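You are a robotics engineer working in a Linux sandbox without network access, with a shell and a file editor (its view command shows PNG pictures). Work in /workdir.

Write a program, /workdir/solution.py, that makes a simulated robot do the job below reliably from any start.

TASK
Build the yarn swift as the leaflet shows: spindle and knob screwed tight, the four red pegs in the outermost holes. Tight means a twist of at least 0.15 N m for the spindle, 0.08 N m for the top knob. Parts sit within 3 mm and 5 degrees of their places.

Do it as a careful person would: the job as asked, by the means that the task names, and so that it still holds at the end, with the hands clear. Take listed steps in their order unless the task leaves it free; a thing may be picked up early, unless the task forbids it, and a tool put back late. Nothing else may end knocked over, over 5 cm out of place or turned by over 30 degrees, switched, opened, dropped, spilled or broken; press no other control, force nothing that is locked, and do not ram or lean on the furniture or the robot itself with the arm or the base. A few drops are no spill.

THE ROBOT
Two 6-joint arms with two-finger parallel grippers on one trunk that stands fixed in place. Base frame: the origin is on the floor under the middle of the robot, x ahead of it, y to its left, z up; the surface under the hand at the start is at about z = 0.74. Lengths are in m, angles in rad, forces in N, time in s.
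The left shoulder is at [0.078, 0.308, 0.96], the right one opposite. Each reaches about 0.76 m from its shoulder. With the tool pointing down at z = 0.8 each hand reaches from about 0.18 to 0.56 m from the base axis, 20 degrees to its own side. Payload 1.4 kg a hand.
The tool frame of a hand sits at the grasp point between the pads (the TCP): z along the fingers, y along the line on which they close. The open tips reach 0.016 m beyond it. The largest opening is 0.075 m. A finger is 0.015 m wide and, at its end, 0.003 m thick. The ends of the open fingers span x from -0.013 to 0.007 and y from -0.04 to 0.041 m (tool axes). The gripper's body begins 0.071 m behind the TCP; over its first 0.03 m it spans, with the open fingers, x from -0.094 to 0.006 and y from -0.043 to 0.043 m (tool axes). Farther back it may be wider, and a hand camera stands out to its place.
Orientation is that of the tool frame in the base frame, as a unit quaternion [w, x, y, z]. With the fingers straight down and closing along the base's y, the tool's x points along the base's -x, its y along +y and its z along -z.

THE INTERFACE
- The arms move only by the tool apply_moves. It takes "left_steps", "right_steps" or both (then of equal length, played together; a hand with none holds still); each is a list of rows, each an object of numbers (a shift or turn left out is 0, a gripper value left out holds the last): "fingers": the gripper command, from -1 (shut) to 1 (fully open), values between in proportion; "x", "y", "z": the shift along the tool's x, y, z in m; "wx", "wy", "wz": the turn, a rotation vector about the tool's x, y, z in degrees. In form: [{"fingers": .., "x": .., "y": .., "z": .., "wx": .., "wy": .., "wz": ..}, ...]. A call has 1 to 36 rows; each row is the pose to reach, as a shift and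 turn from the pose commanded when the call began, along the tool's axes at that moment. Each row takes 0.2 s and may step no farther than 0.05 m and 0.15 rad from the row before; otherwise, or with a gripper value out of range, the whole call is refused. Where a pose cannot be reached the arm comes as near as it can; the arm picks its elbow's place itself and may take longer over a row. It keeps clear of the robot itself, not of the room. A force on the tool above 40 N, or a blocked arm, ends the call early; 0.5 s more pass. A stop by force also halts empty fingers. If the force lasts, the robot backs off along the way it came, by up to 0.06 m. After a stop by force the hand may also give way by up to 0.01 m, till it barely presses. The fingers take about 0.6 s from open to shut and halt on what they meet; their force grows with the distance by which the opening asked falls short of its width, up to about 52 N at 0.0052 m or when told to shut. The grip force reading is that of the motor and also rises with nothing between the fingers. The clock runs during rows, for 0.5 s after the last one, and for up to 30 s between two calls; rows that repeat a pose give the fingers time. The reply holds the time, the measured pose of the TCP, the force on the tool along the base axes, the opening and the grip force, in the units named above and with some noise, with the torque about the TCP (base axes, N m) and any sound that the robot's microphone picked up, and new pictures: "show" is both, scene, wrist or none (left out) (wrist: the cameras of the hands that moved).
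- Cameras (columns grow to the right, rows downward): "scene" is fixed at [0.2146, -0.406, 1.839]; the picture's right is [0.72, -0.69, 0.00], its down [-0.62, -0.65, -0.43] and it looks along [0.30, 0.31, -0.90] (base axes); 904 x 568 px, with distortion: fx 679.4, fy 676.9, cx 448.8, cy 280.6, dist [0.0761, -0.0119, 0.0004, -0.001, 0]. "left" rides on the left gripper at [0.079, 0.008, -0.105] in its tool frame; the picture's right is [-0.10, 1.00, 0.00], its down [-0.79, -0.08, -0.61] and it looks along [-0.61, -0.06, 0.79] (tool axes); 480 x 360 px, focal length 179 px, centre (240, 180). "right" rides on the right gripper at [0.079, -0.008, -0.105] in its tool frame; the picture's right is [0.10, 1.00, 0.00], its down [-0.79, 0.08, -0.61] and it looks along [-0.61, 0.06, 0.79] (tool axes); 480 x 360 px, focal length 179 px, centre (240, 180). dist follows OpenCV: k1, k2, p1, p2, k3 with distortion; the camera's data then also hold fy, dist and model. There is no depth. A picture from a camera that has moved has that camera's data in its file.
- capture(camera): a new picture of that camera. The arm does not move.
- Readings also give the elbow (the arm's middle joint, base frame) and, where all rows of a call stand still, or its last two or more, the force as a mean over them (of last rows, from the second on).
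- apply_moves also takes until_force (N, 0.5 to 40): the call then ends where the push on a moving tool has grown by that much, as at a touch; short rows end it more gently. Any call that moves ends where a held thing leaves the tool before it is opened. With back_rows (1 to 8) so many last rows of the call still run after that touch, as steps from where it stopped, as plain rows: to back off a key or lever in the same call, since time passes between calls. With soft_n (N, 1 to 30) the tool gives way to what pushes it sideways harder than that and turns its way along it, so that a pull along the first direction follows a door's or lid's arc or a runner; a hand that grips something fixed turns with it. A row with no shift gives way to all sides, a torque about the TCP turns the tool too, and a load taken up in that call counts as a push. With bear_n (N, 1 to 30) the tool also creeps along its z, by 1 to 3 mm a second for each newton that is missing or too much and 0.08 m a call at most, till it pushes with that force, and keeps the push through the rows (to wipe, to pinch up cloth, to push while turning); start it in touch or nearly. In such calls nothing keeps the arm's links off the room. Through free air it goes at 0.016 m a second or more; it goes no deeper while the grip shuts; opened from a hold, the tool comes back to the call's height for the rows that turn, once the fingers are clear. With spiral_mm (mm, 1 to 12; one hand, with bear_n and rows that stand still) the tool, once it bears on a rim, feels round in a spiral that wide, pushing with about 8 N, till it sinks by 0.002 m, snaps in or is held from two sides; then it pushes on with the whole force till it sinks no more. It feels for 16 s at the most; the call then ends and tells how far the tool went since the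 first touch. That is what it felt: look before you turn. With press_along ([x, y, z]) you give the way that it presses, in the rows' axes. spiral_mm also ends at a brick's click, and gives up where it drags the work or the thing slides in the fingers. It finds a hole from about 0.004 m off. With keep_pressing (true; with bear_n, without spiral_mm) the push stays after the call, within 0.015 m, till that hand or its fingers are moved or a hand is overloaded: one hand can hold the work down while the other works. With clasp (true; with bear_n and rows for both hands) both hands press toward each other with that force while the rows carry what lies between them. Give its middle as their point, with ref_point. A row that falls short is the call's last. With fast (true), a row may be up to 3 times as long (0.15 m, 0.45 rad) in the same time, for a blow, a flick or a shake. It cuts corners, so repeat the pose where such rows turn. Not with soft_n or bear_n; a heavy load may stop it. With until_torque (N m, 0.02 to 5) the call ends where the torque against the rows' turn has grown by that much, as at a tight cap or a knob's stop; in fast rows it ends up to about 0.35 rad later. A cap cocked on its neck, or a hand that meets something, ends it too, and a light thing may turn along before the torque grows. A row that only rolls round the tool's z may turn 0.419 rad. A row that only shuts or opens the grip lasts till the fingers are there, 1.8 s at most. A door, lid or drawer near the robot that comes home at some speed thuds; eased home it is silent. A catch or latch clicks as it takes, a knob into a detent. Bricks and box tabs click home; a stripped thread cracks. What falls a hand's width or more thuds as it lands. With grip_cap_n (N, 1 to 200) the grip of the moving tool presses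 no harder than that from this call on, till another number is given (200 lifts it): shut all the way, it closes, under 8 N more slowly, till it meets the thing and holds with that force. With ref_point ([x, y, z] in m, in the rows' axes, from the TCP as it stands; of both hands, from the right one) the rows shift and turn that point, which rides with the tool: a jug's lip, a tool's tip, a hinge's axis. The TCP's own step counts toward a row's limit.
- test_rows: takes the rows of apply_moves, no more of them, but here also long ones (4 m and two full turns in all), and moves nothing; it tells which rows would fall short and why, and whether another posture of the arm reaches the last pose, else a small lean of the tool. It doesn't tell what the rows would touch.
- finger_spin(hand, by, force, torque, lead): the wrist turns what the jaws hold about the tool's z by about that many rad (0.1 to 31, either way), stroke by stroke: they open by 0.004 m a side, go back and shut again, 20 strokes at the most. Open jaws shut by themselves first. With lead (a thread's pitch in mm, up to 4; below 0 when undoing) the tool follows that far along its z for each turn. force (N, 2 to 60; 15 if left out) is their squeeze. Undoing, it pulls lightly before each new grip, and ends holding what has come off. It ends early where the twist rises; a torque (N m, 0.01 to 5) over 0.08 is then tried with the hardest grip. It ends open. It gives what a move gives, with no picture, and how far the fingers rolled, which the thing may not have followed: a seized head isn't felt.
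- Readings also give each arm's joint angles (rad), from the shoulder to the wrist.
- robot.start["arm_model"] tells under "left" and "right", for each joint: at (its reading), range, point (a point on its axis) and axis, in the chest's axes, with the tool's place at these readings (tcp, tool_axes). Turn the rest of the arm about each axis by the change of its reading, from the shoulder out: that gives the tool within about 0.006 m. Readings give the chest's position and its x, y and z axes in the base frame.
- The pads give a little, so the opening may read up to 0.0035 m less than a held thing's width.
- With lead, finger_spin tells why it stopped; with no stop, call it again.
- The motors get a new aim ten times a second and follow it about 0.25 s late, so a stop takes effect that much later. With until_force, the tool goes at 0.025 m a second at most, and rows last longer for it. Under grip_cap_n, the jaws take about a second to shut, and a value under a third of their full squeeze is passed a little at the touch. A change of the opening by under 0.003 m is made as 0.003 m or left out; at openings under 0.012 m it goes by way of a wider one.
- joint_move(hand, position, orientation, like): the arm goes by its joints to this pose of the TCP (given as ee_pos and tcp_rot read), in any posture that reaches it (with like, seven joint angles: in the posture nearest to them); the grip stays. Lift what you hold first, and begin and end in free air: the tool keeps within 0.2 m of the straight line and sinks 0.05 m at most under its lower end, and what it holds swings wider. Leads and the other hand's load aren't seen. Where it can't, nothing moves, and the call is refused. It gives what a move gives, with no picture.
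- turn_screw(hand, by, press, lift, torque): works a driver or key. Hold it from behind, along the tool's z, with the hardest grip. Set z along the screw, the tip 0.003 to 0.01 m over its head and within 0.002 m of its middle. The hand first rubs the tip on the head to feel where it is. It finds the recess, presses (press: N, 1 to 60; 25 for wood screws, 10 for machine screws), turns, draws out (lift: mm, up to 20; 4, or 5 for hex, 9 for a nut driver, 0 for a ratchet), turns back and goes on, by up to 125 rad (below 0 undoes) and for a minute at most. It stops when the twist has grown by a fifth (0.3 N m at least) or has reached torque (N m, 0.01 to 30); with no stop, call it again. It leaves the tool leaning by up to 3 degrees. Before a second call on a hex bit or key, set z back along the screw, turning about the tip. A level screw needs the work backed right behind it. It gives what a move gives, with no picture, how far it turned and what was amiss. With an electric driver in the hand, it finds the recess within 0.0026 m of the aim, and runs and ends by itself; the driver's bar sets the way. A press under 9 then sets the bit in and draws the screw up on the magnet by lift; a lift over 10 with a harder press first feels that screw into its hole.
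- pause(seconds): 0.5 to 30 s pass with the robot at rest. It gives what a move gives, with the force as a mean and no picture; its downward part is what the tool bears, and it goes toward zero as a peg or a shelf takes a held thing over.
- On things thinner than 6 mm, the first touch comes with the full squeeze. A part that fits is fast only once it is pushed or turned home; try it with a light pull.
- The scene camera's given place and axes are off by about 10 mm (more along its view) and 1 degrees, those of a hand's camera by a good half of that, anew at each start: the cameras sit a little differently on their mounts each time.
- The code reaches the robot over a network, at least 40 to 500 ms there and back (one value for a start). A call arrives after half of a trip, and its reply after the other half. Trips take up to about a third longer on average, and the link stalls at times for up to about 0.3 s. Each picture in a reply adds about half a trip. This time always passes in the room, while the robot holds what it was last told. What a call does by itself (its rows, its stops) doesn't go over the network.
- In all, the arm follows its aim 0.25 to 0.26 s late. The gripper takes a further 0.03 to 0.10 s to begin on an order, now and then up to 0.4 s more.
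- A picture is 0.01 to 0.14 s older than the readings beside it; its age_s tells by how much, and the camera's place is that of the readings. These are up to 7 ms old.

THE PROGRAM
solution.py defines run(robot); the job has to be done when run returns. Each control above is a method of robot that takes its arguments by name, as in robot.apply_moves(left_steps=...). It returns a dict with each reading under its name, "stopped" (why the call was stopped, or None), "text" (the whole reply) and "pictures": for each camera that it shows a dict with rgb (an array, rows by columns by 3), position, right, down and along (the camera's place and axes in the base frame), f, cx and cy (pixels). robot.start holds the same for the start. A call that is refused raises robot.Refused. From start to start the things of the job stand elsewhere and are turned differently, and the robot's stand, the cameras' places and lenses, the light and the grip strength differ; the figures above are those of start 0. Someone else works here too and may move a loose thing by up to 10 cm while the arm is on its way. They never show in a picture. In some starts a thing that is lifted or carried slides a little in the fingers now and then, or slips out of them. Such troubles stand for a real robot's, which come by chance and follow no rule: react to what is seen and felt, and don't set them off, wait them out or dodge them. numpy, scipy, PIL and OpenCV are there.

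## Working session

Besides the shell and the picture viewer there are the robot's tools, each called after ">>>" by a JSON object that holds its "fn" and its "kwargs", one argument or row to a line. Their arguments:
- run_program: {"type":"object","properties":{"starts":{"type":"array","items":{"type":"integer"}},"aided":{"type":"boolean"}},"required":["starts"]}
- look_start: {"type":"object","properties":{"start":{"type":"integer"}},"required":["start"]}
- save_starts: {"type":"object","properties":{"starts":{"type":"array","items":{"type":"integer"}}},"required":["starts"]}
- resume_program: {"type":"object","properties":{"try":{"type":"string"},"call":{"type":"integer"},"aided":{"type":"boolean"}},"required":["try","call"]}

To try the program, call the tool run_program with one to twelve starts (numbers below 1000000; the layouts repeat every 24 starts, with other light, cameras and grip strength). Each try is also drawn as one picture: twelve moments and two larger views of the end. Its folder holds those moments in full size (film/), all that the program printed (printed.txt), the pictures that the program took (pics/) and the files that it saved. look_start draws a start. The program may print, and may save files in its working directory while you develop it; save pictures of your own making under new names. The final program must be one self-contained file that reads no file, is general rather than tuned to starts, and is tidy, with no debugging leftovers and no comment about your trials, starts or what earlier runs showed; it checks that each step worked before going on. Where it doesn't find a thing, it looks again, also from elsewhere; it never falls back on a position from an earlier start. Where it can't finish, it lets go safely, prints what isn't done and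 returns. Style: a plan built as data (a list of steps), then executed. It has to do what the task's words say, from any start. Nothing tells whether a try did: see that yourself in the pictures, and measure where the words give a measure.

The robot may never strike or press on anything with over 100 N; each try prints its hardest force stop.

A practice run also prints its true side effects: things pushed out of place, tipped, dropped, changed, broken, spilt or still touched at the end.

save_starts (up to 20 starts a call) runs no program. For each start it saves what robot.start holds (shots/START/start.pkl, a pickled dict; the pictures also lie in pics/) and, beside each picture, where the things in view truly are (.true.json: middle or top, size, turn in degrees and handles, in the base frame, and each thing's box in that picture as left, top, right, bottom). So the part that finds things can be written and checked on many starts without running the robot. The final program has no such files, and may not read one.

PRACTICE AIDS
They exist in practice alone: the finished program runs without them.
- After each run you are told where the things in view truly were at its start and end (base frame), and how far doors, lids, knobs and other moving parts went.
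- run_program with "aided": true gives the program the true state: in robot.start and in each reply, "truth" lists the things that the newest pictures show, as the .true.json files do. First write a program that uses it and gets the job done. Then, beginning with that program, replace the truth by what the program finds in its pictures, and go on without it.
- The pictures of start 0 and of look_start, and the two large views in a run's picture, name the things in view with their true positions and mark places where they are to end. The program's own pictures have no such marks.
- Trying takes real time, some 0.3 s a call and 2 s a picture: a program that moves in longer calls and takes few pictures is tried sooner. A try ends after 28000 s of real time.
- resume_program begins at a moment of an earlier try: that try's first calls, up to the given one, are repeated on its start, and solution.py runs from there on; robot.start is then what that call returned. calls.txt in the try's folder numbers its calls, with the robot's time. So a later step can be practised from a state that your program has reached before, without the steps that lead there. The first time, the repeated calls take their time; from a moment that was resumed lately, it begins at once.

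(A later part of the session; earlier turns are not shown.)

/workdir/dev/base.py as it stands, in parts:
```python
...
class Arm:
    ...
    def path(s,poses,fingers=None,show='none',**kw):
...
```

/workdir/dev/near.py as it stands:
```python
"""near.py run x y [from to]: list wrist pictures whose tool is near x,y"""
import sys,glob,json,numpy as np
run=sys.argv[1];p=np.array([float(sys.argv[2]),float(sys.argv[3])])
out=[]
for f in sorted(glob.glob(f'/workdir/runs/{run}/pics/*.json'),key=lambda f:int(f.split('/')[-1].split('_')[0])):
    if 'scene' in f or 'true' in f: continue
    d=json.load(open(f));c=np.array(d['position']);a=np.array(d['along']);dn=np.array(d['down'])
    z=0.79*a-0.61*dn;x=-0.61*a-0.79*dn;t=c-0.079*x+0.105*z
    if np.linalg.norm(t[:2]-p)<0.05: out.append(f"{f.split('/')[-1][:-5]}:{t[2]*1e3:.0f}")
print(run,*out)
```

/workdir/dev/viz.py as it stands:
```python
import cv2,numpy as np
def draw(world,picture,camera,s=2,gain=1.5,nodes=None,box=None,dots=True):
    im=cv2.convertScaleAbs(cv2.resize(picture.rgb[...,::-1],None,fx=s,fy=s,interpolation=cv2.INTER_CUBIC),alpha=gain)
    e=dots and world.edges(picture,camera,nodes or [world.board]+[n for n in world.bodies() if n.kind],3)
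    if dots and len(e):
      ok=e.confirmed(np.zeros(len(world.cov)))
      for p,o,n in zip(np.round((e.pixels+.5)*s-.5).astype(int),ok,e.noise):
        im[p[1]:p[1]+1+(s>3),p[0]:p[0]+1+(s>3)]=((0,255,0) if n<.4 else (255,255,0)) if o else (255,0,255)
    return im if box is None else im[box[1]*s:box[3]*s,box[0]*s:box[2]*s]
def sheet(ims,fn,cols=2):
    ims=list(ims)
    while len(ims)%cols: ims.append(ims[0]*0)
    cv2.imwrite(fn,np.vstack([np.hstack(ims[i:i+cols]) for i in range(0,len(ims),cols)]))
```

View /workdir/tmp/w.png

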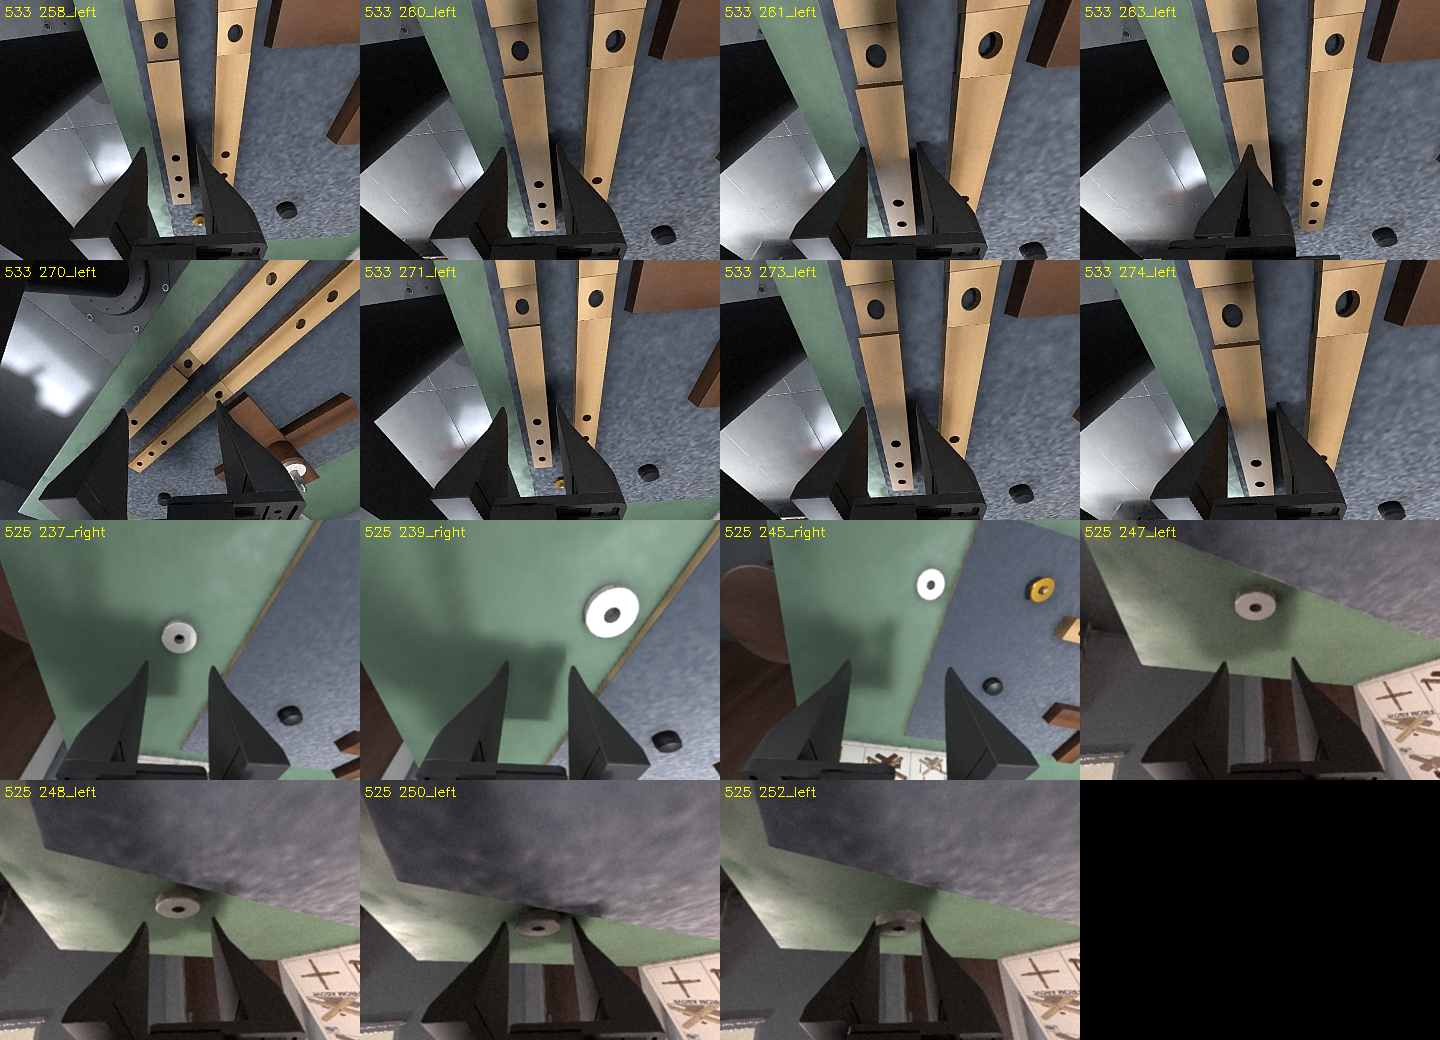

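>>> {"fn": "run_program", "kwargs": {
  "starts": [512,513,514,515,516,517,518,519,520,521,522,523]
}}

```text
start 512: the program ran to its end; ended at 1325 s after 513 calls; force stops 0; side effects: none; picture: runs/079_start512/film.png
truly, at the start (base frame, m): studded foot middle [0.485, 0.0, 0.763], turned -90.0 degrees; cross foot middle [0.475, -0.335, 0.758], turned 0.0 degrees; wooden collar middle [0.555, -0.152, 0.768], turned -46.0 degrees; bearing ring middle [0.55, -0.265, 0.752], turned -90.0 degrees; lower arm middle [0.278, 0.0, 0.757], turned -90.0 degrees; upper arm middle [0.338, 0.0, 0.757], turned -90.0 degrees; brass washer middle [0.305, -0.27, 0.758], turned -90.0 degrees; skein peg middle [0.56, 0.325, 0.796], turned -90.0 degrees; skein peg middle [0.49, 0.325, 0.796], turned -90.0 degrees; skein peg middle [0.56, 0.27, 0.796], turned -90.0 degrees; skein peg middle [0.49, 0.27, 0.796], turned -90.0 degrees; spindle middle [0.56, 0.19, 0.788], turned -90.0 degrees; top knob middle [0.45, -0.255, 0.757], turned -90.0 degrees; tea towel middle [0.402, 0.501, 0.76], its own corners [[0.445, 0.488, 0.741], [0.481, 0.608, 0.742], [0.404, 0.588, 0.742], [0.287, 0.444, 0.741]], 24% lying open; work board middle [0.43, 0.0, 0.752], turned -90.0 degrees
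truly, at the end (base frame, m): studded foot middle [0.42, 0.122, 0.764], turned -97.0 degrees; cross foot middle [0.42, 0.122, 0.758], turned -6.0 degrees; wooden collar middle [0.42, 0.123, 0.788], turned -33.0 degrees; lower arm middle [0.42, 0.123, 0.825], turned -97.0 degrees; upper arm middle [0.42, 0.123, 0.825], turned 172.0 degrees; brass washer middle [0.42, 0.123, 0.836], turned -91.0 degrees; skein peg middle [0.444, 0.311, 0.868], turned -97.0 degrees; skein peg middle [0.608, 0.096, 0.868], turned -88.0 degrees; top knob middle [0.42, 0.122, 0.848], turned -57.0 degrees; tea towel middle [0.402, 0.501, 0.76], its own corners [[0.445, 0.488, 0.741], [0.481, 0.608, 0.742], [0.404, 0.588, 0.742], [0.287, 0.444, 0.741]], 24% lying open
The yarn swift is built.

start 513: the program ran to its end; ended at 1387 s after 540 calls; force stops 0; side effects: none; picture: runs/079_start513/film.png
truly, at the start (base frame, m): studded foot middle [0.485, 0.0, 0.763], turned -90.0 degrees; cross foot middle [0.475, -0.335, 0.758], turned 0.0 degrees; wooden collar middle [0.576, -0.112, 0.768], turned 89.0 degrees; bearing ring middle [0.472, -0.403, 0.744], turned 140.0 degrees; lower arm middle [0.278, 0.0, 0.757], turned -90.0 degrees; upper arm middle [0.338, 0.0, 0.757], turned -90.0 degrees; brass washer middle [0.305, -0.27, 0.758], turned -90.0 degrees; skein peg middle [0.56, 0.325, 0.796], turned -90.0 degrees; skein peg middle [0.49, 0.325, 0.796], turned -90.0 degrees; skein peg middle [0.56, 0.27, 0.796], turned -90.0 degrees; skein peg middle [0.49, 0.27, 0.796], turned -90.0 degrees; spindle middle [0.56, 0.19, 0.788], turned -90.0 degrees; top knob middle [0.45, -0.255, 0.757], turned -90.0 degrees; tea towel middle [0.402, 0.501, 0.76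], its own corners [[0.445, 0.488, 0.741], [0.481, 0.608, 0.742], [0.404, 0.588, 0.742], [0.287, 0.444, 0.741]], 24% lying open; work board middle [0.43, 0.0, 0.752], turned -90.0 degrees; swift leaflet middle [0.731, -0.335, 0.873], turned -90.0 degrees
truly, at the end (base frame, m): studded foot middle [0.419, 0.119, 0.764], turned -94.0 degrees; cross foot middle [0.419, 0.119, 0.758], turned -3.0 degrees; wooden collar middle [0.42, 0.119, 0.788], turned 104.0 degrees; lower arm middle [0.419, 0.119, 0.825], turned -93.0 degrees; upper arm middle [0.419, 0.119, 0.825], turned 175.0 degrees; brass washer middle [0.419, 0.119, 0.836], turned -77.0 degrees; skein peg middle [0.431, 0.308, 0.868], turned -94.0 degrees; skein peg middle [0.23, 0.136, 0.868], turned -156.0 degrees; skein peg middle [0.609, 0.101, 0.868], turned -116.0 degrees; skein peg middle [0.409, -0.071, 0.868], turned -144.0 degrees; top knob middle [0.419, 0.119, 0.848], turned -51.0 degrees; tea towel middle [0.402, 0.501, 0.76], its own corners [[0.445, 0.488, 0.741], [0.481, 0.608, 0.742], [0.404, 0.588, 0.742], [0.287, 0.444, 0.741]], 24% lying open
set the knob on the spindle: the knob is not where it was
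The yarn swift is built.

start 514: the program ran to its end; ended at 1224 s after 506 calls; force stops 0; side effects: none; picture: runs/079_start514/film.png
truly, at the start (base frame, m): studded foot middle [0.491, 0.0, 0.763], turned -90.0 degrees; cross foot middle [0.481, -0.335, 0.758], turned 0.0 degrees; wooden collar middle [0.577, -0.099, 0.768], turned -174.0 degrees; bearing ring middle [0.44, -0.422, 0.744], turned -174.0 degrees; lower arm middle [0.284, 0.001, 0.757], turned -90.0 degrees; upper arm middle [0.344, 0.001, 0.757], turned -90.0 degrees; brass washer middle [0.311, -0.269, 0.758], turned -90.0 degrees; skein peg middle [0.567, 0.325, 0.796], turned -90.0 degrees; skein peg middle [0.497, 0.325, 0.796], turned -90.0 degrees; skein peg middle [0.567, 0.27, 0.796], turned -90.0 degrees; skein peg middle [0.497, 0.27, 0.796], turned -90.0 degrees; spindle middle [0.567, 0.19, 0.788], turned -90.0 degrees; top knob middle [0.456, -0.255, 0.757], turned -90.0 degrees; tea towel middle [0.402, 0.501, 0.76], its own corners [[0.445, 0.488, 0.741], [0.481, 0.608, 0.742], [0.404, 0.588, 0.742], [0.287, 0.444, 0.741]], 24% lying open; work board middle [0.436, 0.0, 0.752], turned -90.0 degrees
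truly, at the end (base frame, m): studded foot middle [0.417, 0.123, 0.764], turned -96.0 degrees; cross foot middle [0.417, 0.123, 0.758], turned -4.0 degrees; wooden collar middle [0.417, 0.124, 0.788], turned -161.0 degrees; lower arm middle [0.416, 0.124, 0.825], turned -95.0 degrees; upper arm middle [0.416, 0.124, 0.825], turned 173.0 degrees; brass washer middle [0.416, 0.123, 0.836], turned -90.0 degrees; skein peg middle [0.433, 0.313, 0.868], turned -96.0 degrees; skein peg middle [0.228, 0.146, 0.868], turned -147.0 degrees; skein peg middle [0.605, 0.102, 0.868], turned -86.0 degrees; skein peg middle [0.4, -0.065, 0.868], turned -134.0 degrees; top knob middle [0.417, 0.123, 0.848], turned -59.0 degrees; tea towel middle [0.402, 0.501, 0.76], its own corners [[0.445, 0.488, 0.741], [0.481, 0.608, 0.742], [0.404, 0.588, 0.742], [0.287, 0.444, 0.741]], 24% lying open
The yarn swift is built.

start 515: the program ran to its end; ended at 1207 s after 491 calls; force stops 0; side effects: none; picture: runs/079_start515/film.png
truly, at the start (base frame, m): studded foot middle [0.485, 0.05, 0.763], turned -90.0 degrees; cross foot middle [0.475, -0.285, 0.758], turned 0.0 degrees; wooden collar middle [0.567, -0.126, 0.768], turned 117.0 degrees; bearing ring middle [0.541, -0.212, 0.752], turned -2.0 degrees; lower arm middle [0.289, 0.175, 0.757], turned -88.0 degrees; upper arm middle [0.338, 0.05, 0.757], turned -90.0 degrees; brass washer middle [0.305, -0.22, 0.758], turned -90.0 degrees; skein peg middle [0.56, 0.375, 0.796], turned -90.0 degrees; skein peg middle [0.49, 0.375, 0.796], turned -90.0 degrees; skein peg middle [0.56, 0.32, 0.796], turned -90.0 degrees; skein peg middle [0.49, 0.32, 0.796], turned -90.0 degrees; spindle middle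 [0.56, 0.24, 0.788], turned -90.0 degrees; top knob middle [0.45, -0.205, 0.757], turned -90.0 degrees; tea towel middle [0.402, 0.551, 0.76], its own corners [[0.445, 0.538, 0.741], [0.481, 0.658, 0.742], [0.404, 0.638, 0.742], [0.287, 0.494, 0.741]], 24% lying open; work board middle [0.43, 0.05, 0.752], turned -90.0 degrees
truly, at the end (base frame, m): studded foot middle [0.432, 0.113, 0.764], turned -98.0 degrees; cross foot middle [0.432, 0.113, 0.758], turned -6.0 degrees; wooden collar middle [0.432, 0.113, 0.788], turned 132.0 degrees; lower arm middle [0.432, 0.114, 0.825], turned -97.0 degrees; upper arm middle [0.432, 0.114, 0.825], turned -9.0 degrees; brass washer middle [0.432, 0.114, 0.836], turned -98.0 degrees; skein peg middle [0.456, 0.303, 0.868], turned -109.0 degrees; skein peg middle [0.244, 0.144, 0.868], turned -160.0 degrees; skein peg middle [0.62, 0.084, 0.868], turned -119.0 degrees; skein peg middle [0.408, -0.074, 0.868], turned -146.0 degrees; top knob middle [0.432, 0.113, 0.848], turned -69.0 degrees; tea towel middle [0.402, 0.551, 0.76], its own corners [[0.445, 0.538, 0.741], [0.481, 0.658, 0.742], [0.404, 0.638, 0.742], [0.287, 0.494, 0.741]], 24% lying open
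The yarn swift is built.

start 516: the program ran to its end; ended at 1129 s after 487 calls; force stops 0; side effects: none; picture: runs/079_start516/film.png
truly, at the start (base frame, m): studded foot middle [0.435, 0.05, 0.763], turned -90.0 degrees; cross foot middle [0.36, -0.28, 0.758], turned -3.0 degrees; wooden collar middle [0.539, -0.093, 0.768], turned -89.0 degrees; bearing ring middle [0.38, -0.388, 0.744], turned -175.0 degrees; lower arm middle [0.228, 0.05, 0.757], turned -90.0 degrees; upper arm middle [0.288, 0.05, 0.757], turned -90.0 degrees; brass washer middle [0.255, -0.22, 0.758], turned -90.0 degrees; skein peg middle [0.51, 0.375, 0.796], turned -90.0 degrees; skein peg middle [0.44, 0.375, 0.796], turned -90.0 degrees; skein peg middle [0.51, 0.32, 0.796], turned -90.0 degrees; skein peg middle [0.44, 0.32, 0.796], turned -90.0 degrees; spindle middle [0.51, 0.24, 0.788], turned -90.0 degrees; top knob middle [0.4, -0.205, 0.757], turned -90.0 degrees; tea towel middle [0.352, 0.551, 0.76], its own corners [[0.395, 0.538, 0.741], [0.431, 0.658, 0.742], [0.354, 0.638, 0.742], [0.237, 0.494, 0.741]], 24% lying open; work board middle [0.38, 0.05, 0.752], turned -90.0 degrees; swift leaflet middle [0.69, -0.283, 0.873], turned -92.0 degrees
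truly, at the end (base frame, m): studded foot middle [0.396, 0.12, 0.764], turned -91.0 degrees; cross foot middle [0.396, 0.12, 0.758], turned -1.0 degrees; wooden collar middle [0.396, 0.121, 0.788], turned -69.0 degrees; lower arm middle [0.395, 0.121, 0.825], turned -89.0 degrees; upper arm middle [0.395, 0.12, 0.825], turned 1.0 degrees; brass washer middle [0.396, 0.12, 0.836], turned -101.0 degrees; skein peg middle [0.393, 0.311, 0.868], turned -100.0 degrees; skein peg middle [0.206, 0.117, 0.868], turned -150.0 degrees; skein peg middle [0.585, 0.124, 0.868], turned -108.0 degrees; skein peg middle [0.398, -0.07, 0.868], turned -139.0 degrees; top knob middle [0.396, 0.12, 0.848], turned -62.0 degrees; tea towel middle [0.352, 0.551, 0.76], its own corners [[0.395, 0.538, 0.741], [0.431, 0.658, 0.742], [0.354, 0.638, 0.742], [0.237, 0.494, 0.741]], 24% lying open; orange t-shirt middle [0.646, 0.558, 0.773], its own corners (two of the hem, then the upper outer ends) [[0.689, 0.543, 0.741], [0.635, 0.538, 0.741], [0.547, 0.539, 0.741], [0.691, 0.61, 0.741]], the middle of its top edge [0.616, 0.56, 0.797], 19% lying open
The yarn swift is built.

start 517: the program ran to its end; ended at 1146 s after 507 calls; force stops 0; side effects: none; picture: runs/079_start517/film.png
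truly, at the start (base frame, m): studded foot middle [0.489, 0.056, 0.763], turned -90.0 degrees; cross foot middle [0.427, -0.303, 0.758], turned 17.0 degrees; wooden collar middle [0.563, -0.145, 0.768], turned -90.0 degrees; bearing ring middle [0.553, -0.21, 0.752], turned -90.0 degrees; lower arm middle [0.282, 0.057, 0.757], turned -90.0 degrees; upper arm middle [0.342, 0.057, 0.757], turned -90.0 degrees; brass washer middle [0.308, -0.213, 0.758], turned -90.0 degrees; skein peg middle [0.566, 0.38, 0.796], turned -90.0 degrees; skein peg middle [0.496, 0.381, 0.796], turned -90.0 degrees; skein peg middle [0.566, 0.325, 0.796], turned -90.0 degrees; skein peg middle [0.496, 0.326, 0.796], turned -90.0 degrees; spindle middle [0.565, 0.245, 0.788], turned -90.0 degrees; top knob middle [0.453, -0.199, 0.757], turned -90.0 degrees; tea towel middle [0.402, 0.551, 0.76], its own corners [[0.445, 0.538, 0.741], [0.481, 0.658, 0.742], [0.404, 0.638, 0.742], [0.287, 0.494, 0.741]], 24% lying open; work board middle [0.434, 0.056, 0.752], turned -90.0 degrees; swift leaflet middle [0.745, -0.29, 0.873], turned -90.0 degrees
truly, at the end (base frame, m): studded foot middle [0.417, 0.119, 0.764], turned -91.0 degrees; cross foot middle [0.417, 0.119, 0.758], turned -1.0 degrees; wooden collar middle [0.417, 0.119, 0.788], turned -73.0 degrees; lower arm middle [0.417, 0.119, 0.825], turned -90.0 degrees; upper arm middle [0.416, 0.118, 0.825], turned 1.0 degrees; brass washer middle [0.417, 0.118, 0.836], turned -70.0 degrees; skein peg middle [0.416, 0.309, 0.868], turned -99.0 degrees; skein peg middle [0.227, 0.115, 0.868], turned -149.0 degrees; skein peg middle [0.606, 0.122, 0.868], turned -108.0 degrees; skein peg middle [0.418, -0.071, 0.868], turned -141.0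 degrees; top knob middle [0.417, 0.119, 0.848], turned -54.0 degrees; tea towel middle [0.402, 0.551, 0.76], its own corners [[0.445, 0.538, 0.741], [0.481, 0.658, 0.742], [0.404, 0.638, 0.742], [0.287, 0.494, 0.741]], 24% lying open
The yarn swift is built.

start 518: the program ran to its end; ended at 1294 s after 507 calls; force stops 0; side effects: none; picture: runs/079_start518/film.png
truly, at the start (base frame, m): studded foot middle [0.435, 0.16, 0.763], turned -90.0 degrees; cross foot middle [0.424, -0.175, 0.758], turned 0.0 degrees; wooden collar middle [0.501, -0.017, 0.768], turned 33.0 degrees; bearing ring middle [0.347, -0.257, 0.744], turned 179.0 degrees; lower arm middle [0.228, 0.161, 0.757], turned -90.0 degrees; upper arm middle [0.288, 0.161, 0.757], turned -90.0 degrees; brass washer middle [0.254, -0.109, 0.758], turned -90.0 degrees; skein peg middle [0.512, 0.485, 0.796], turned -90.0 degrees; skein peg middle [0.442, 0.485, 0.796], turned -90.0 degrees; skein peg middle [0.511, 0.43, 0.796], turned -90.0 degrees; skein peg middle [0.441, 0.43, 0.796], turned -90.0 degrees; spindle middle [0.511, 0.35, 0.788], turned -90.0 degrees; top knob middle [0.399, -0.095, 0.757], turned -90.0 degrees; work board middle [0.38, 0.16, 0.752], turned -90.0 degrees; swift leaflet middle [0.688, -0.136, 0.873], turned -88.0 degrees
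truly, at the end (base frame, m): studded foot middle [0.394, 0.116, 0.764], turned -94.0 degrees; cross foot middle [0.394, 0.116, 0.758], turned -3.0 degrees; wooden collar middle [0.394, 0.116, 0.788], turned 39.0 degrees; lower arm middle [0.394, 0.117, 0.825], turned -94.0 degrees; upper arm middle [0.394, 0.117, 0.825], turned -5.0 degrees; brass washer middle [0.394, 0.116, 0.836], turned -54.0 degrees; skein peg middle [0.406, 0.307, 0.868], turned -114.0 degrees; skein peg middle [0.205, 0.134, 0.868], turned -175.0 degrees; skein peg middle [0.584, 0.099, 0.868], turned -135.0 degrees; skein peg middle [0.382, -0.073, 0.868], turned -165.0 degrees; top knob middle [0.394, 0.116, 0.848], turned -75.0 degrees; tea towel middle [0.352, 0.651, 0.76], its own corners [[0.395, 0.638, 0.741], [0.431, 0.758, 0.742], [0.354, 0.738, 0.742], [0.237, 0.594, 0.741]], 24% lying open; work board middle [0.38, 0.161, 0.752], turned -90.0 degrees
The yarn swift is built.

start 519: the program ran to its end; ended at 1225 s after 511 calls; force stops 0; side effects: none; picture: runs/079_start519/film.png
truly, at the start (base frame, m): studded foot middle [0.435, 0.05, 0.763], turned -90.0 degrees; cross foot middle [0.425, -0.285, 0.758], turned 0.0 degrees; wooden collar middle [0.49, -0.116, 0.768], turned -111.0 degrees; bearing ring middle [0.34, -0.365, 0.744], turned -38.0 degrees; lower arm middle [0.225, 0.105, 0.757], turned -87.0 degrees; upper arm middle [0.288, 0.05, 0.757], turned -90.0 degrees; brass washer middle [0.255, -0.22, 0.758], turned -90.0 degrees; skein peg middle [0.51, 0.375, 0.796], turned -90.0 degrees; skein peg middle [0.44, 0.375, 0.796], turned -90.0 degrees; skein peg middle [0.51, 0.32, 0.796], turned -90.0 degrees; skein peg middle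 [0.44, 0.32, 0.796], turned -90.0 degrees; spindle middle [0.51, 0.24, 0.788], turned -90.0 degrees; top knob middle [0.4, -0.205, 0.757], turned -90.0 degrees; tea towel middle [0.352, 0.551, 0.76], its own corners [[0.395, 0.538, 0.741], [0.431, 0.658, 0.742], [0.354, 0.638, 0.742], [0.237, 0.494, 0.741]], 24% lying open; work board middle [0.38, 0.05, 0.752], turned -90.0 degrees; swift leaflet middle [0.69, -0.273, 0.873], turned -90.0 degrees
truly, at the end (base frame, m): studded foot middle [0.396, 0.114, 0.764], turned -91.0 degrees; cross foot middle [0.395, 0.115, 0.758], turned 0.0 degrees; wooden collar middle [0.396, 0.115, 0.788], turned -92.0 degrees; lower arm middle [0.396, 0.114, 0.825], turned -89.0 degrees; upper arm middle [0.395, 0.114, 0.825], turned 0.0 degrees; brass washer middle [0.396, 0.114, 0.836], turned -100.0 degrees; skein peg middle [0.394, 0.304, 0.868], turned -101.0 degrees; skein peg middle [0.206, 0.113, 0.868], turned -152.0 degrees; skein peg middle [0.585, 0.116, 0.868], turned -109.0 degrees; skein peg middle [0.398, -0.076, 0.868], turned -138.0 degrees; top knob middle [0.396, 0.114, 0.848], turned -51.0 degrees; tea towel middle [0.352, 0.551, 0.76], its own corners [[0.395, 0.538, 0.741], [0.431, 0.658, 0.742], [0.354, 0.638, 0.742], [0.237, 0.494, 0.741]], 24% lying open; orange t-shirt middle [0.646, 0.558, 0.773], its own corners (two of the hem, then the upper outer ends) [[0.689, 0.543, 0.741], [0.635, 0.538, 0.741], [0.547, 0.539, 0.741], [0.691, 0.61, 0.741]], the middle of its top edge [0.616, 0.56, 0.797], 19% lying open
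put the lower arm on: the lower arm is not where it was
The yarn swift is built.

start 520: the program ran to its end; ended at 1173 s after 486 calls; force stops 0; side effects: none; picture: runs/079_start520/film.png
truly, at the start (base frame, m): studded foot middle [0.485, 0.1, 0.763], turned -90.0 degrees; cross foot middle [0.475, -0.235, 0.758], turned 0.0 degrees; wooden collar middle [0.58, -0.085, 0.768], turned 26.0 degrees; bearing ring middle [0.559, -0.149, 0.752], turned -157.0 degrees; lower arm middle [0.278, 0.1, 0.757], turned -90.0 degrees; upper arm middle [0.338, 0.1, 0.757], turned -90.0 degrees; brass washer middle [0.305, -0.17, 0.758], turned -90.0 degrees; skein peg middle [0.56, 0.425, 0.796], turned -90.0 degrees; skein peg middle [0.49, 0.425, 0.796], turned -90.0 degrees; skein peg middle [0.56, 0.37, 0.796], turned -90.0 degrees; skein peg middle [0.49, 0.37, 0.796], turned -90.0 degrees; spindle middle [0.56, 0.29, 0.788], turned -90.0 degrees; top knob middle [0.45, -0.155, 0.757], turned -90.0 degrees; tea towel middle [0.402, 0.601, 0.76], its own corners [[0.445, 0.588, 0.741], [0.481, 0.708, 0.742], [0.404, 0.688, 0.742], [0.287, 0.544, 0.741]], 24% lying open; work board middle [0.43, 0.1, 0.752], turned -90.0 degrees
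truly, at the end (base frame, m): studded foot middle [0.399, 0.13, 0.764], turned -94.0 degrees; cross foot middle [0.399, 0.13, 0.758], turned -3.0 degrees; wooden collar middle [0.4, 0.131, 0.788], turned 52.0 degrees; lower arm middle [0.399, 0.131, 0.825], turned 86.0 degrees; upper arm middle [0.399, 0.131, 0.825], turned -6.0 degrees; brass washer middle [0.399, 0.13, 0.836], turned -58.0 degrees; skein peg middle [0.411, 0.321, 0.868], turned -103.0 degrees; skein peg middle [0.21, 0.149, 0.868], turned -155.0 degrees; skein peg middle [0.588, 0.112, 0.868], turned -126.0 degrees; skein peg middle [0.387, -0.059, 0.868], turned -144.0 degrees; top knob middle [0.399, 0.13, 0.848], turned -69.0 degrees; tea towel middle [0.402, 0.601, 0.76], its own corners [[0.445, 0.588, 0.741], [0.481, 0.708, 0.742], [0.404, 0.688, 0.742], [0.287, 0.544, 0.741]], 24% lying open; work board middle [0.43, 0.1, 0.752], turned -90.0 degrees
lay the cross foot into the studded foot: the cross foot is not where it was
The yarn swift is built.

start 521: the program ran to its end; ended at 1295 s after 532 calls; force stops 0; side effects: none; picture: runs/079_start521/film.png
truly, at the start (base frame, m): studded foot middle [0.502, 0.059, 0.763], turned -90.0 degrees; cross foot middle [0.493, -0.276, 0.758], turned 0.0 degrees; wooden collar middle [0.566, -0.058, 0.768], turned 75.0 degrees; bearing ring middle [0.362, -0.378, 0.744], turned -81.0 degrees; lower arm middle [0.295, 0.059, 0.757], turned -90.0 degrees; upper arm middle [0.355, 0.059, 0.757], turned -90.0 degrees; brass washer middle [0.323, -0.211, 0.758], turned -90.0 degrees; skein peg middle [0.576, 0.384, 0.796], turned -90.0 degrees; skein peg middle [0.506, 0.384, 0.796], turned -90.0 degrees;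 skein peg middle [0.576, 0.329, 0.796], turned -90.0 degrees; skein peg middle [0.506, 0.329, 0.796], turned -90.0 degrees; spindle middle [0.576, 0.249, 0.788], turned -90.0 degrees; top knob middle [0.467, -0.196, 0.757], turned -90.0 degrees; tea towel middle [0.402, 0.551, 0.76], its own corners [[0.445, 0.538, 0.741], [0.481, 0.658, 0.742], [0.404, 0.638, 0.742], [0.287, 0.494, 0.741]], 24% lying open; work board middle [0.447, 0.059, 0.752], turned -90.0 degrees; swift leaflet middle [0.745, -0.29, 0.873], turned -90.0 degrees
truly, at the end (base frame, m): studded foot middle [0.415, 0.114, 0.764], turned -96.0 degrees; cross foot middle [0.415, 0.114, 0.758], turned -6.0 degrees; wooden collar middle [0.414, 0.114, 0.788], turned 79.0 degrees; lower arm middle [0.415, 0.115, 0.825], turned 85.0 degrees; upper arm middle [0.415, 0.115, 0.825], turned -7.0 degrees; brass washer middle [0.415, 0.115, 0.836], turned -73.0 degrees; skein peg middle [0.432, 0.304, 0.868], turned -106.0 degrees; skein peg middle [0.226, 0.138, 0.868], turned -158.0 degrees; skein peg middle [0.603, 0.092, 0.868], turned -116.0 degrees; skein peg middle [0.397, -0.074, 0.868], turned -146.0 degrees; top knob middle [0.415, 0.114, 0.848], turned -67.0 degrees; tea towel middle [0.402, 0.551, 0.76], its own corners [[0.445, 0.538, 0.741], [0.481, 0.658, 0.742], [0.404, 0.638, 0.742], [0.287, 0.494, 0.741]], 24% lying open
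The yarn swift is built.

start 522: the program ran to its end; ended at 1238 s after 520 calls; force stops 0; side effects: none; picture: runs/079_start522/film.png
truly, at the start (base frame, m): studded foot middle [0.442, 0.006, 0.763], turned -90.0 degrees; cross foot middle [0.433, -0.329, 0.758], turned 0.0 degrees; wooden collar middle [0.51, -0.18, 0.768], turned 151.0 degrees; bearing ring middle [0.508, -0.259, 0.752], turned -90.0 degrees; lower arm middle [0.235, 0.005, 0.757], turned -90.0 degrees; upper arm middle [0.295, 0.005, 0.757], turned -90.0 degrees; brass washer middle [0.263, -0.265, 0.758], turned -90.0 degrees; skein peg middle [0.516, 0.331, 0.796], turned -90.0 degrees; skein peg middle [0.446, 0.331, 0.796], turned -90.0 degrees; skein peg middle [0.516, 0.276, 0.796], turned -90.0 degrees; skein peg middle [0.446, 0.276, 0.796], turned -90.0 degrees; spindle middle [0.516, 0.196, 0.788], turned -90.0 degrees; top knob middle [0.408, -0.249, 0.757], turned -90.0 degrees; tea towel middle [0.352, 0.501, 0.76], its own corners [[0.395, 0.488, 0.741], [0.431, 0.608, 0.742], [0.354, 0.588, 0.742], [0.237, 0.444, 0.741]], 24% lying open; work board middle [0.387, 0.005, 0.752], turned -90.0 degrees; orange t-shirt middle [0.646, 0.508, 0.773], its own corners (two of the hem, then the upper outer ends) [[0.689, 0.493, 0.741], [0.635, 0.488, 0.741], [0.547, 0.489, 0.741], [0.691, 0.56, 0.741]], the middle of its top edge [0.616, 0.51, 0.797], 19% lying open
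truly, at the end (base frame, m): studded foot middle [0.402, 0.126, 0.764], turned -95.0 degrees; cross foot middle [0.402, 0.126, 0.758], turned -4.0 degrees; wooden collar middle [0.402, 0.126, 0.788], turned 166.0 degrees; lower arm middle [0.402, 0.127, 0.825], turned -95.0 degrees; upper arm middle [0.402, 0.127, 0.825], turned -7.0 degrees; brass washer middle [0.402, 0.127, 0.836], turned -116.0 degrees; skein peg middle [0.418, 0.317, 0.868], turned -97.0 degrees; skein peg middle [0.213, 0.149, 0.868], turned -150.0 degrees; skein peg middle [0.59, 0.104, 0.868], turned -117.0 degrees; skein peg middle [0.386, -0.062, 0.868], turned -135.0 degrees; top knob middle [0.402, 0.126, 0.848], turned -59.0 degrees; tea towel middle [0.352, 0.501, 0.76], its own corners [[0.395, 0.488, 0.741], [0.431, 0.608, 0.742], [0.354, 0.588, 0.742], [0.237, 0.444, 0.741]], 24% lying open; orange t-shirt middle [0.646, 0.508, 0.773], its own corners (two of the hem, then the upper outer ends) [[0.689, 0.493, 0.741], [0.635, 0.488, 0.741], [0.547, 0.489, 0.741], [0.691, 0.56, 0.741]], the middle of its top edge [0.616, 0.51, 0.797], 19% lying open
The yarn swift is built.

start 523: the program ran to its end; ended at 1289 s after 484 calls; force stops 0; side effects: none; picture: runs/079_start523/film.png
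truly, at the start (base frame, m): studded foot middle [0.441, 0.157, 0.763], turned -91.0 degrees; cross foot middle [0.428, -0.178, 0.758], turned -1.0 degrees; wooden collar middle [0.514, 0.003, 0.768], turned -105.0 degrees; bearing ring middle [0.51, -0.117, 0.752], turned 178.0 degrees; lower arm middle [0.234, 0.159, 0.757], turned -91.0 degrees; upper arm middle [0.294, 0.158, 0.757], turned -91.0 degrees; brass washer middle [0.258, -0.111, 0.758], turned -91.0 degrees; skein peg middle [0.519, 0.481, 0.796], turned -91.0 degrees; skein peg middle [0.449, 0.482, 0.796], turned -91.0 degrees; skein peg middle [0.518, 0.426, 0.796], turned -91.0 degrees; skein peg middle [0.448, 0.427, 0.796], turned -91.0 degrees; spindle middle [0.518, 0.346, 0.788], turned -91.0 degrees; top knob middle [0.404, -0.098, 0.757], turned -91.0 degrees; work board middle [0.386, 0.157, 0.752], turned -91.0 degrees; swift leaflet middle [0.696, -0.102, 0.873], turned -89.0 degrees
truly, at the end (base frame, m): studded foot middle [0.4, 0.118, 0.764], turned -93.0 degrees; cross foot middle [0.4, 0.118, 0.758], turned -2.0 degrees; wooden collar middle [0.4, 0.118, 0.788], turned -97.0 degrees; lower arm middle [0.4, 0.118, 0.825], turned -91.0 degrees; upper arm middle [0.399, 0.118, 0.825], turned 1.0 degrees; brass washer middle [0.4, 0.118, 0.836], turned -58.0 degrees; skein peg middle [0.403, 0.308, 0.868], turned -110.0 degrees; skein peg middle [0.209, 0.116, 0.868], turned -160.0 degrees; skein peg middle [0.589, 0.12, 0.868], turned -129.0 degrees; skein peg middle [0.397, -0.072, 0.868], turned -161.0 degrees; top knob middle [0.4, 0.118, 0.848], turned -54.0 degrees; tea towel middle [0.352, 0.651, 0.76], its own corners [[0.395, 0.638, 0.741], [0.431, 0.758, 0.742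], [0.354, 0.738, 0.742], [0.237, 0.594, 0.741]], 24% lying open; work board middle [0.386, 0.158, 0.752], turned -91.0 degrees
The yarn swift is built.
```

```bash
cd /workdir; grep -n joint_move runs/079_start*/calls.txt; python3 dev/near.py 079_start513 0.45 -0.255; python3 dev/near.py 079_start520 0.475 -0.235; python3 dev/near.py 079_start519 0.225 0.105;python3 dev/near.py 079_start519 0.225 0.02; python3 dev/near.py 079_start519 0.225 0.19; python3 - <<'E'
import sys,glob,cv2;sys.path.insert(0,'/workdir/dev')
from viz import sheet
def pics(run,side): return [f for f in sorted(glob.glob(f'/workdir/runs/079_start{run}/pics/*_{side}*.png'),key=lambda f:int(f.split('/')[-1].split('_')[0])) if 'scene' not in f]
fs=pics(512,'')[-4:]
ims=[]
for f in fs:
    im=cv2.convertScaleAbs(cv2.imread(f)[20:280,60:420],alpha=1.4);cv2.putText(im,f.split('start')[1][:3]+' '+f.split('/')[-1][:-4],(4,16),0,.45,(0,255,255),1);ims.append(im)
sheet(ims,'/workdir/tmp/w.png',4)
E
```

```text
runs/079_start519/calls.txt:199:199 461.4 s joint_move
079_start513 349_right:840 351_right:793 357_right:883
079_start520 019_right:835 027_right:880
079_start519 232_left:832 233_left:789 234_left:765 237_left:791 238_left:838 246_left:874 247_left:832 248_left:789 249_left:767 251_left:791 482_left:931 484_left:931 485_left:908 495_left:949 561_left:889
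079_start519 233_left:789 247_left:832 248_left:789 249_left:767 251_left:791
079_start519
```

View /workdir/tmp/w.png

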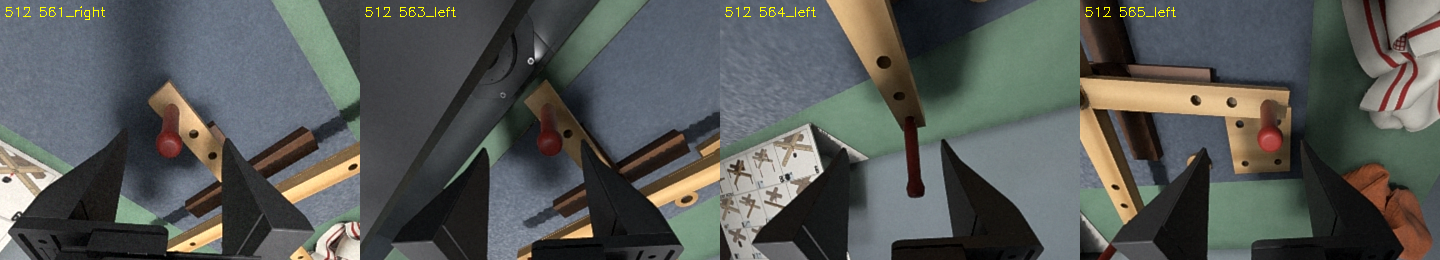

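```bash
cd /workdir; python3 - <<'E'
import sys,glob,cv2;sys.path.insert(0,'/workdir/dev')
from viz import sheet
def pics(run,a,b): return [f for f in sorted(glob.glob(f'/workdir/runs/079_start{run}/pics/*.png'),key=lambda f:int(f.split('/')[-1].split('_')[0])) if 'scene' not in f and a<=int(f.split('/')[-1].split('_')[0])<=b]
ims=[]
for fs in (pics(519,234,247),pics(513,349,362),pics(520,19,32)):
  for f in (fs+[None]*5)[:5]:
    if f is None: ims.append(ims[0]*0); continue
    im=cv2.convertScaleAbs(cv2.resize(cv2.imread(f)[0:300,40:440],(320,240)),alpha=1.4);cv2.putText(im,f.split('start')[1][:3]+' '+f.split('/')[-1][:-4],(4,16),0,.45,(0,255,255),1);ims.append(im)
sheet(ims,'/workdir/tmp/w.png',5)
E
cmp solution.py dev/final.py && cmp solution.py runs/079_start512/solution.py && cmp solution.py runs/078_start524/solution.py && echo "same file"; grep -n "TRACE\|open(\|truth\|pickle" solution.py; grep -n "^import\|^from" solution.py; sed -n 195,203p runs/079_start519/calls.txt | tr '\n' ';'
```

```text
same file
828:        """Brings the camera's pose near enough to the truth that single edges can be told apart."""
7:from contextlib import suppress
8:from dataclasses import dataclass, replace
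9:from functools import cached_property
10:from itertools import product
12:import cv2
13:import numpy as np
14:from scipy.spatial.transform import Rotation
195 455.1 s apply_moves;196 456.4 s apply_moves;197 458.2 s apply_moves;198 460.4 s apply_moves;199 461.4 s joint_move;200 462.4 s apply_moves;201 463.8 s apply_moves;202 464.9 s apply_moves;203 466.2 s apply_moves;
```

View /workdir/tmp/w.png

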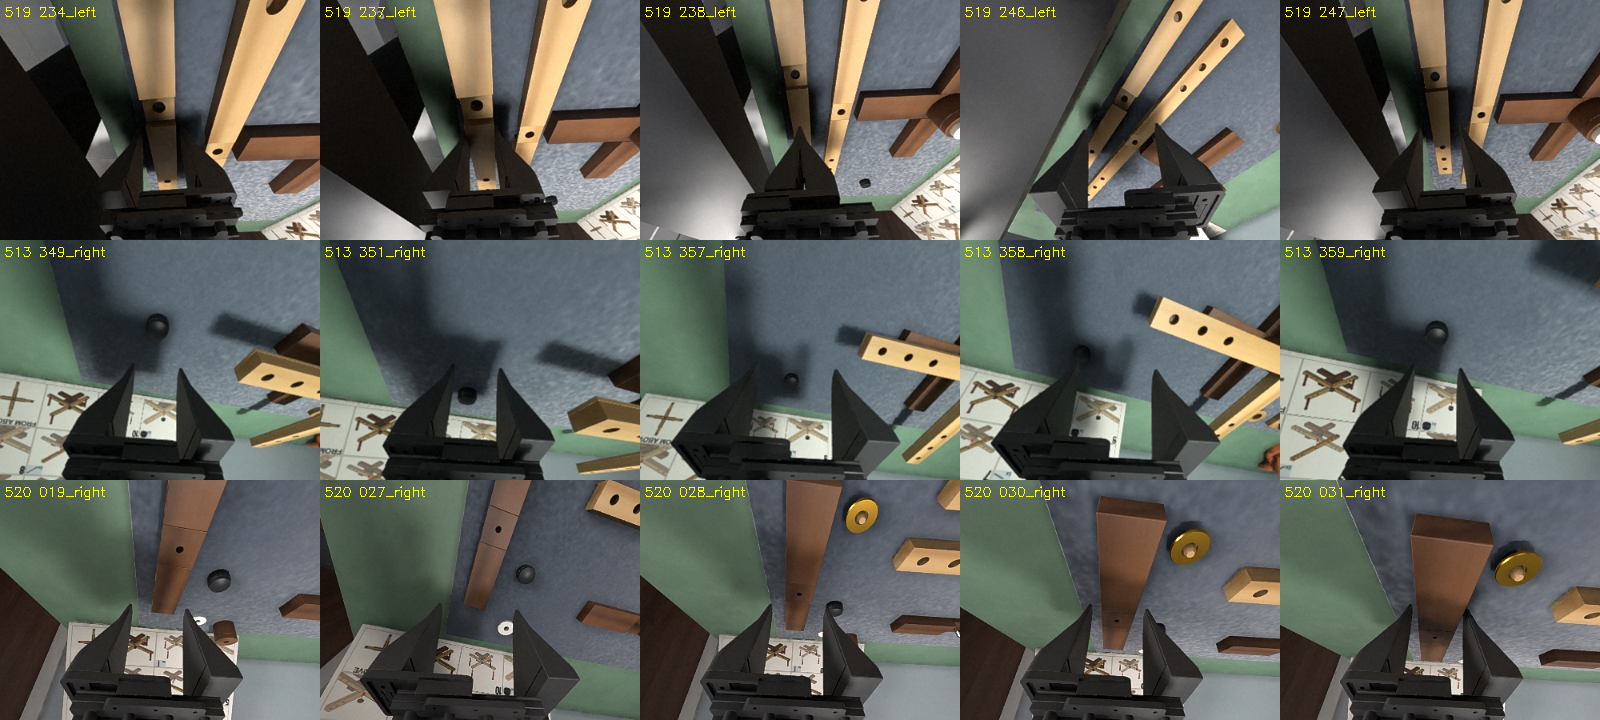

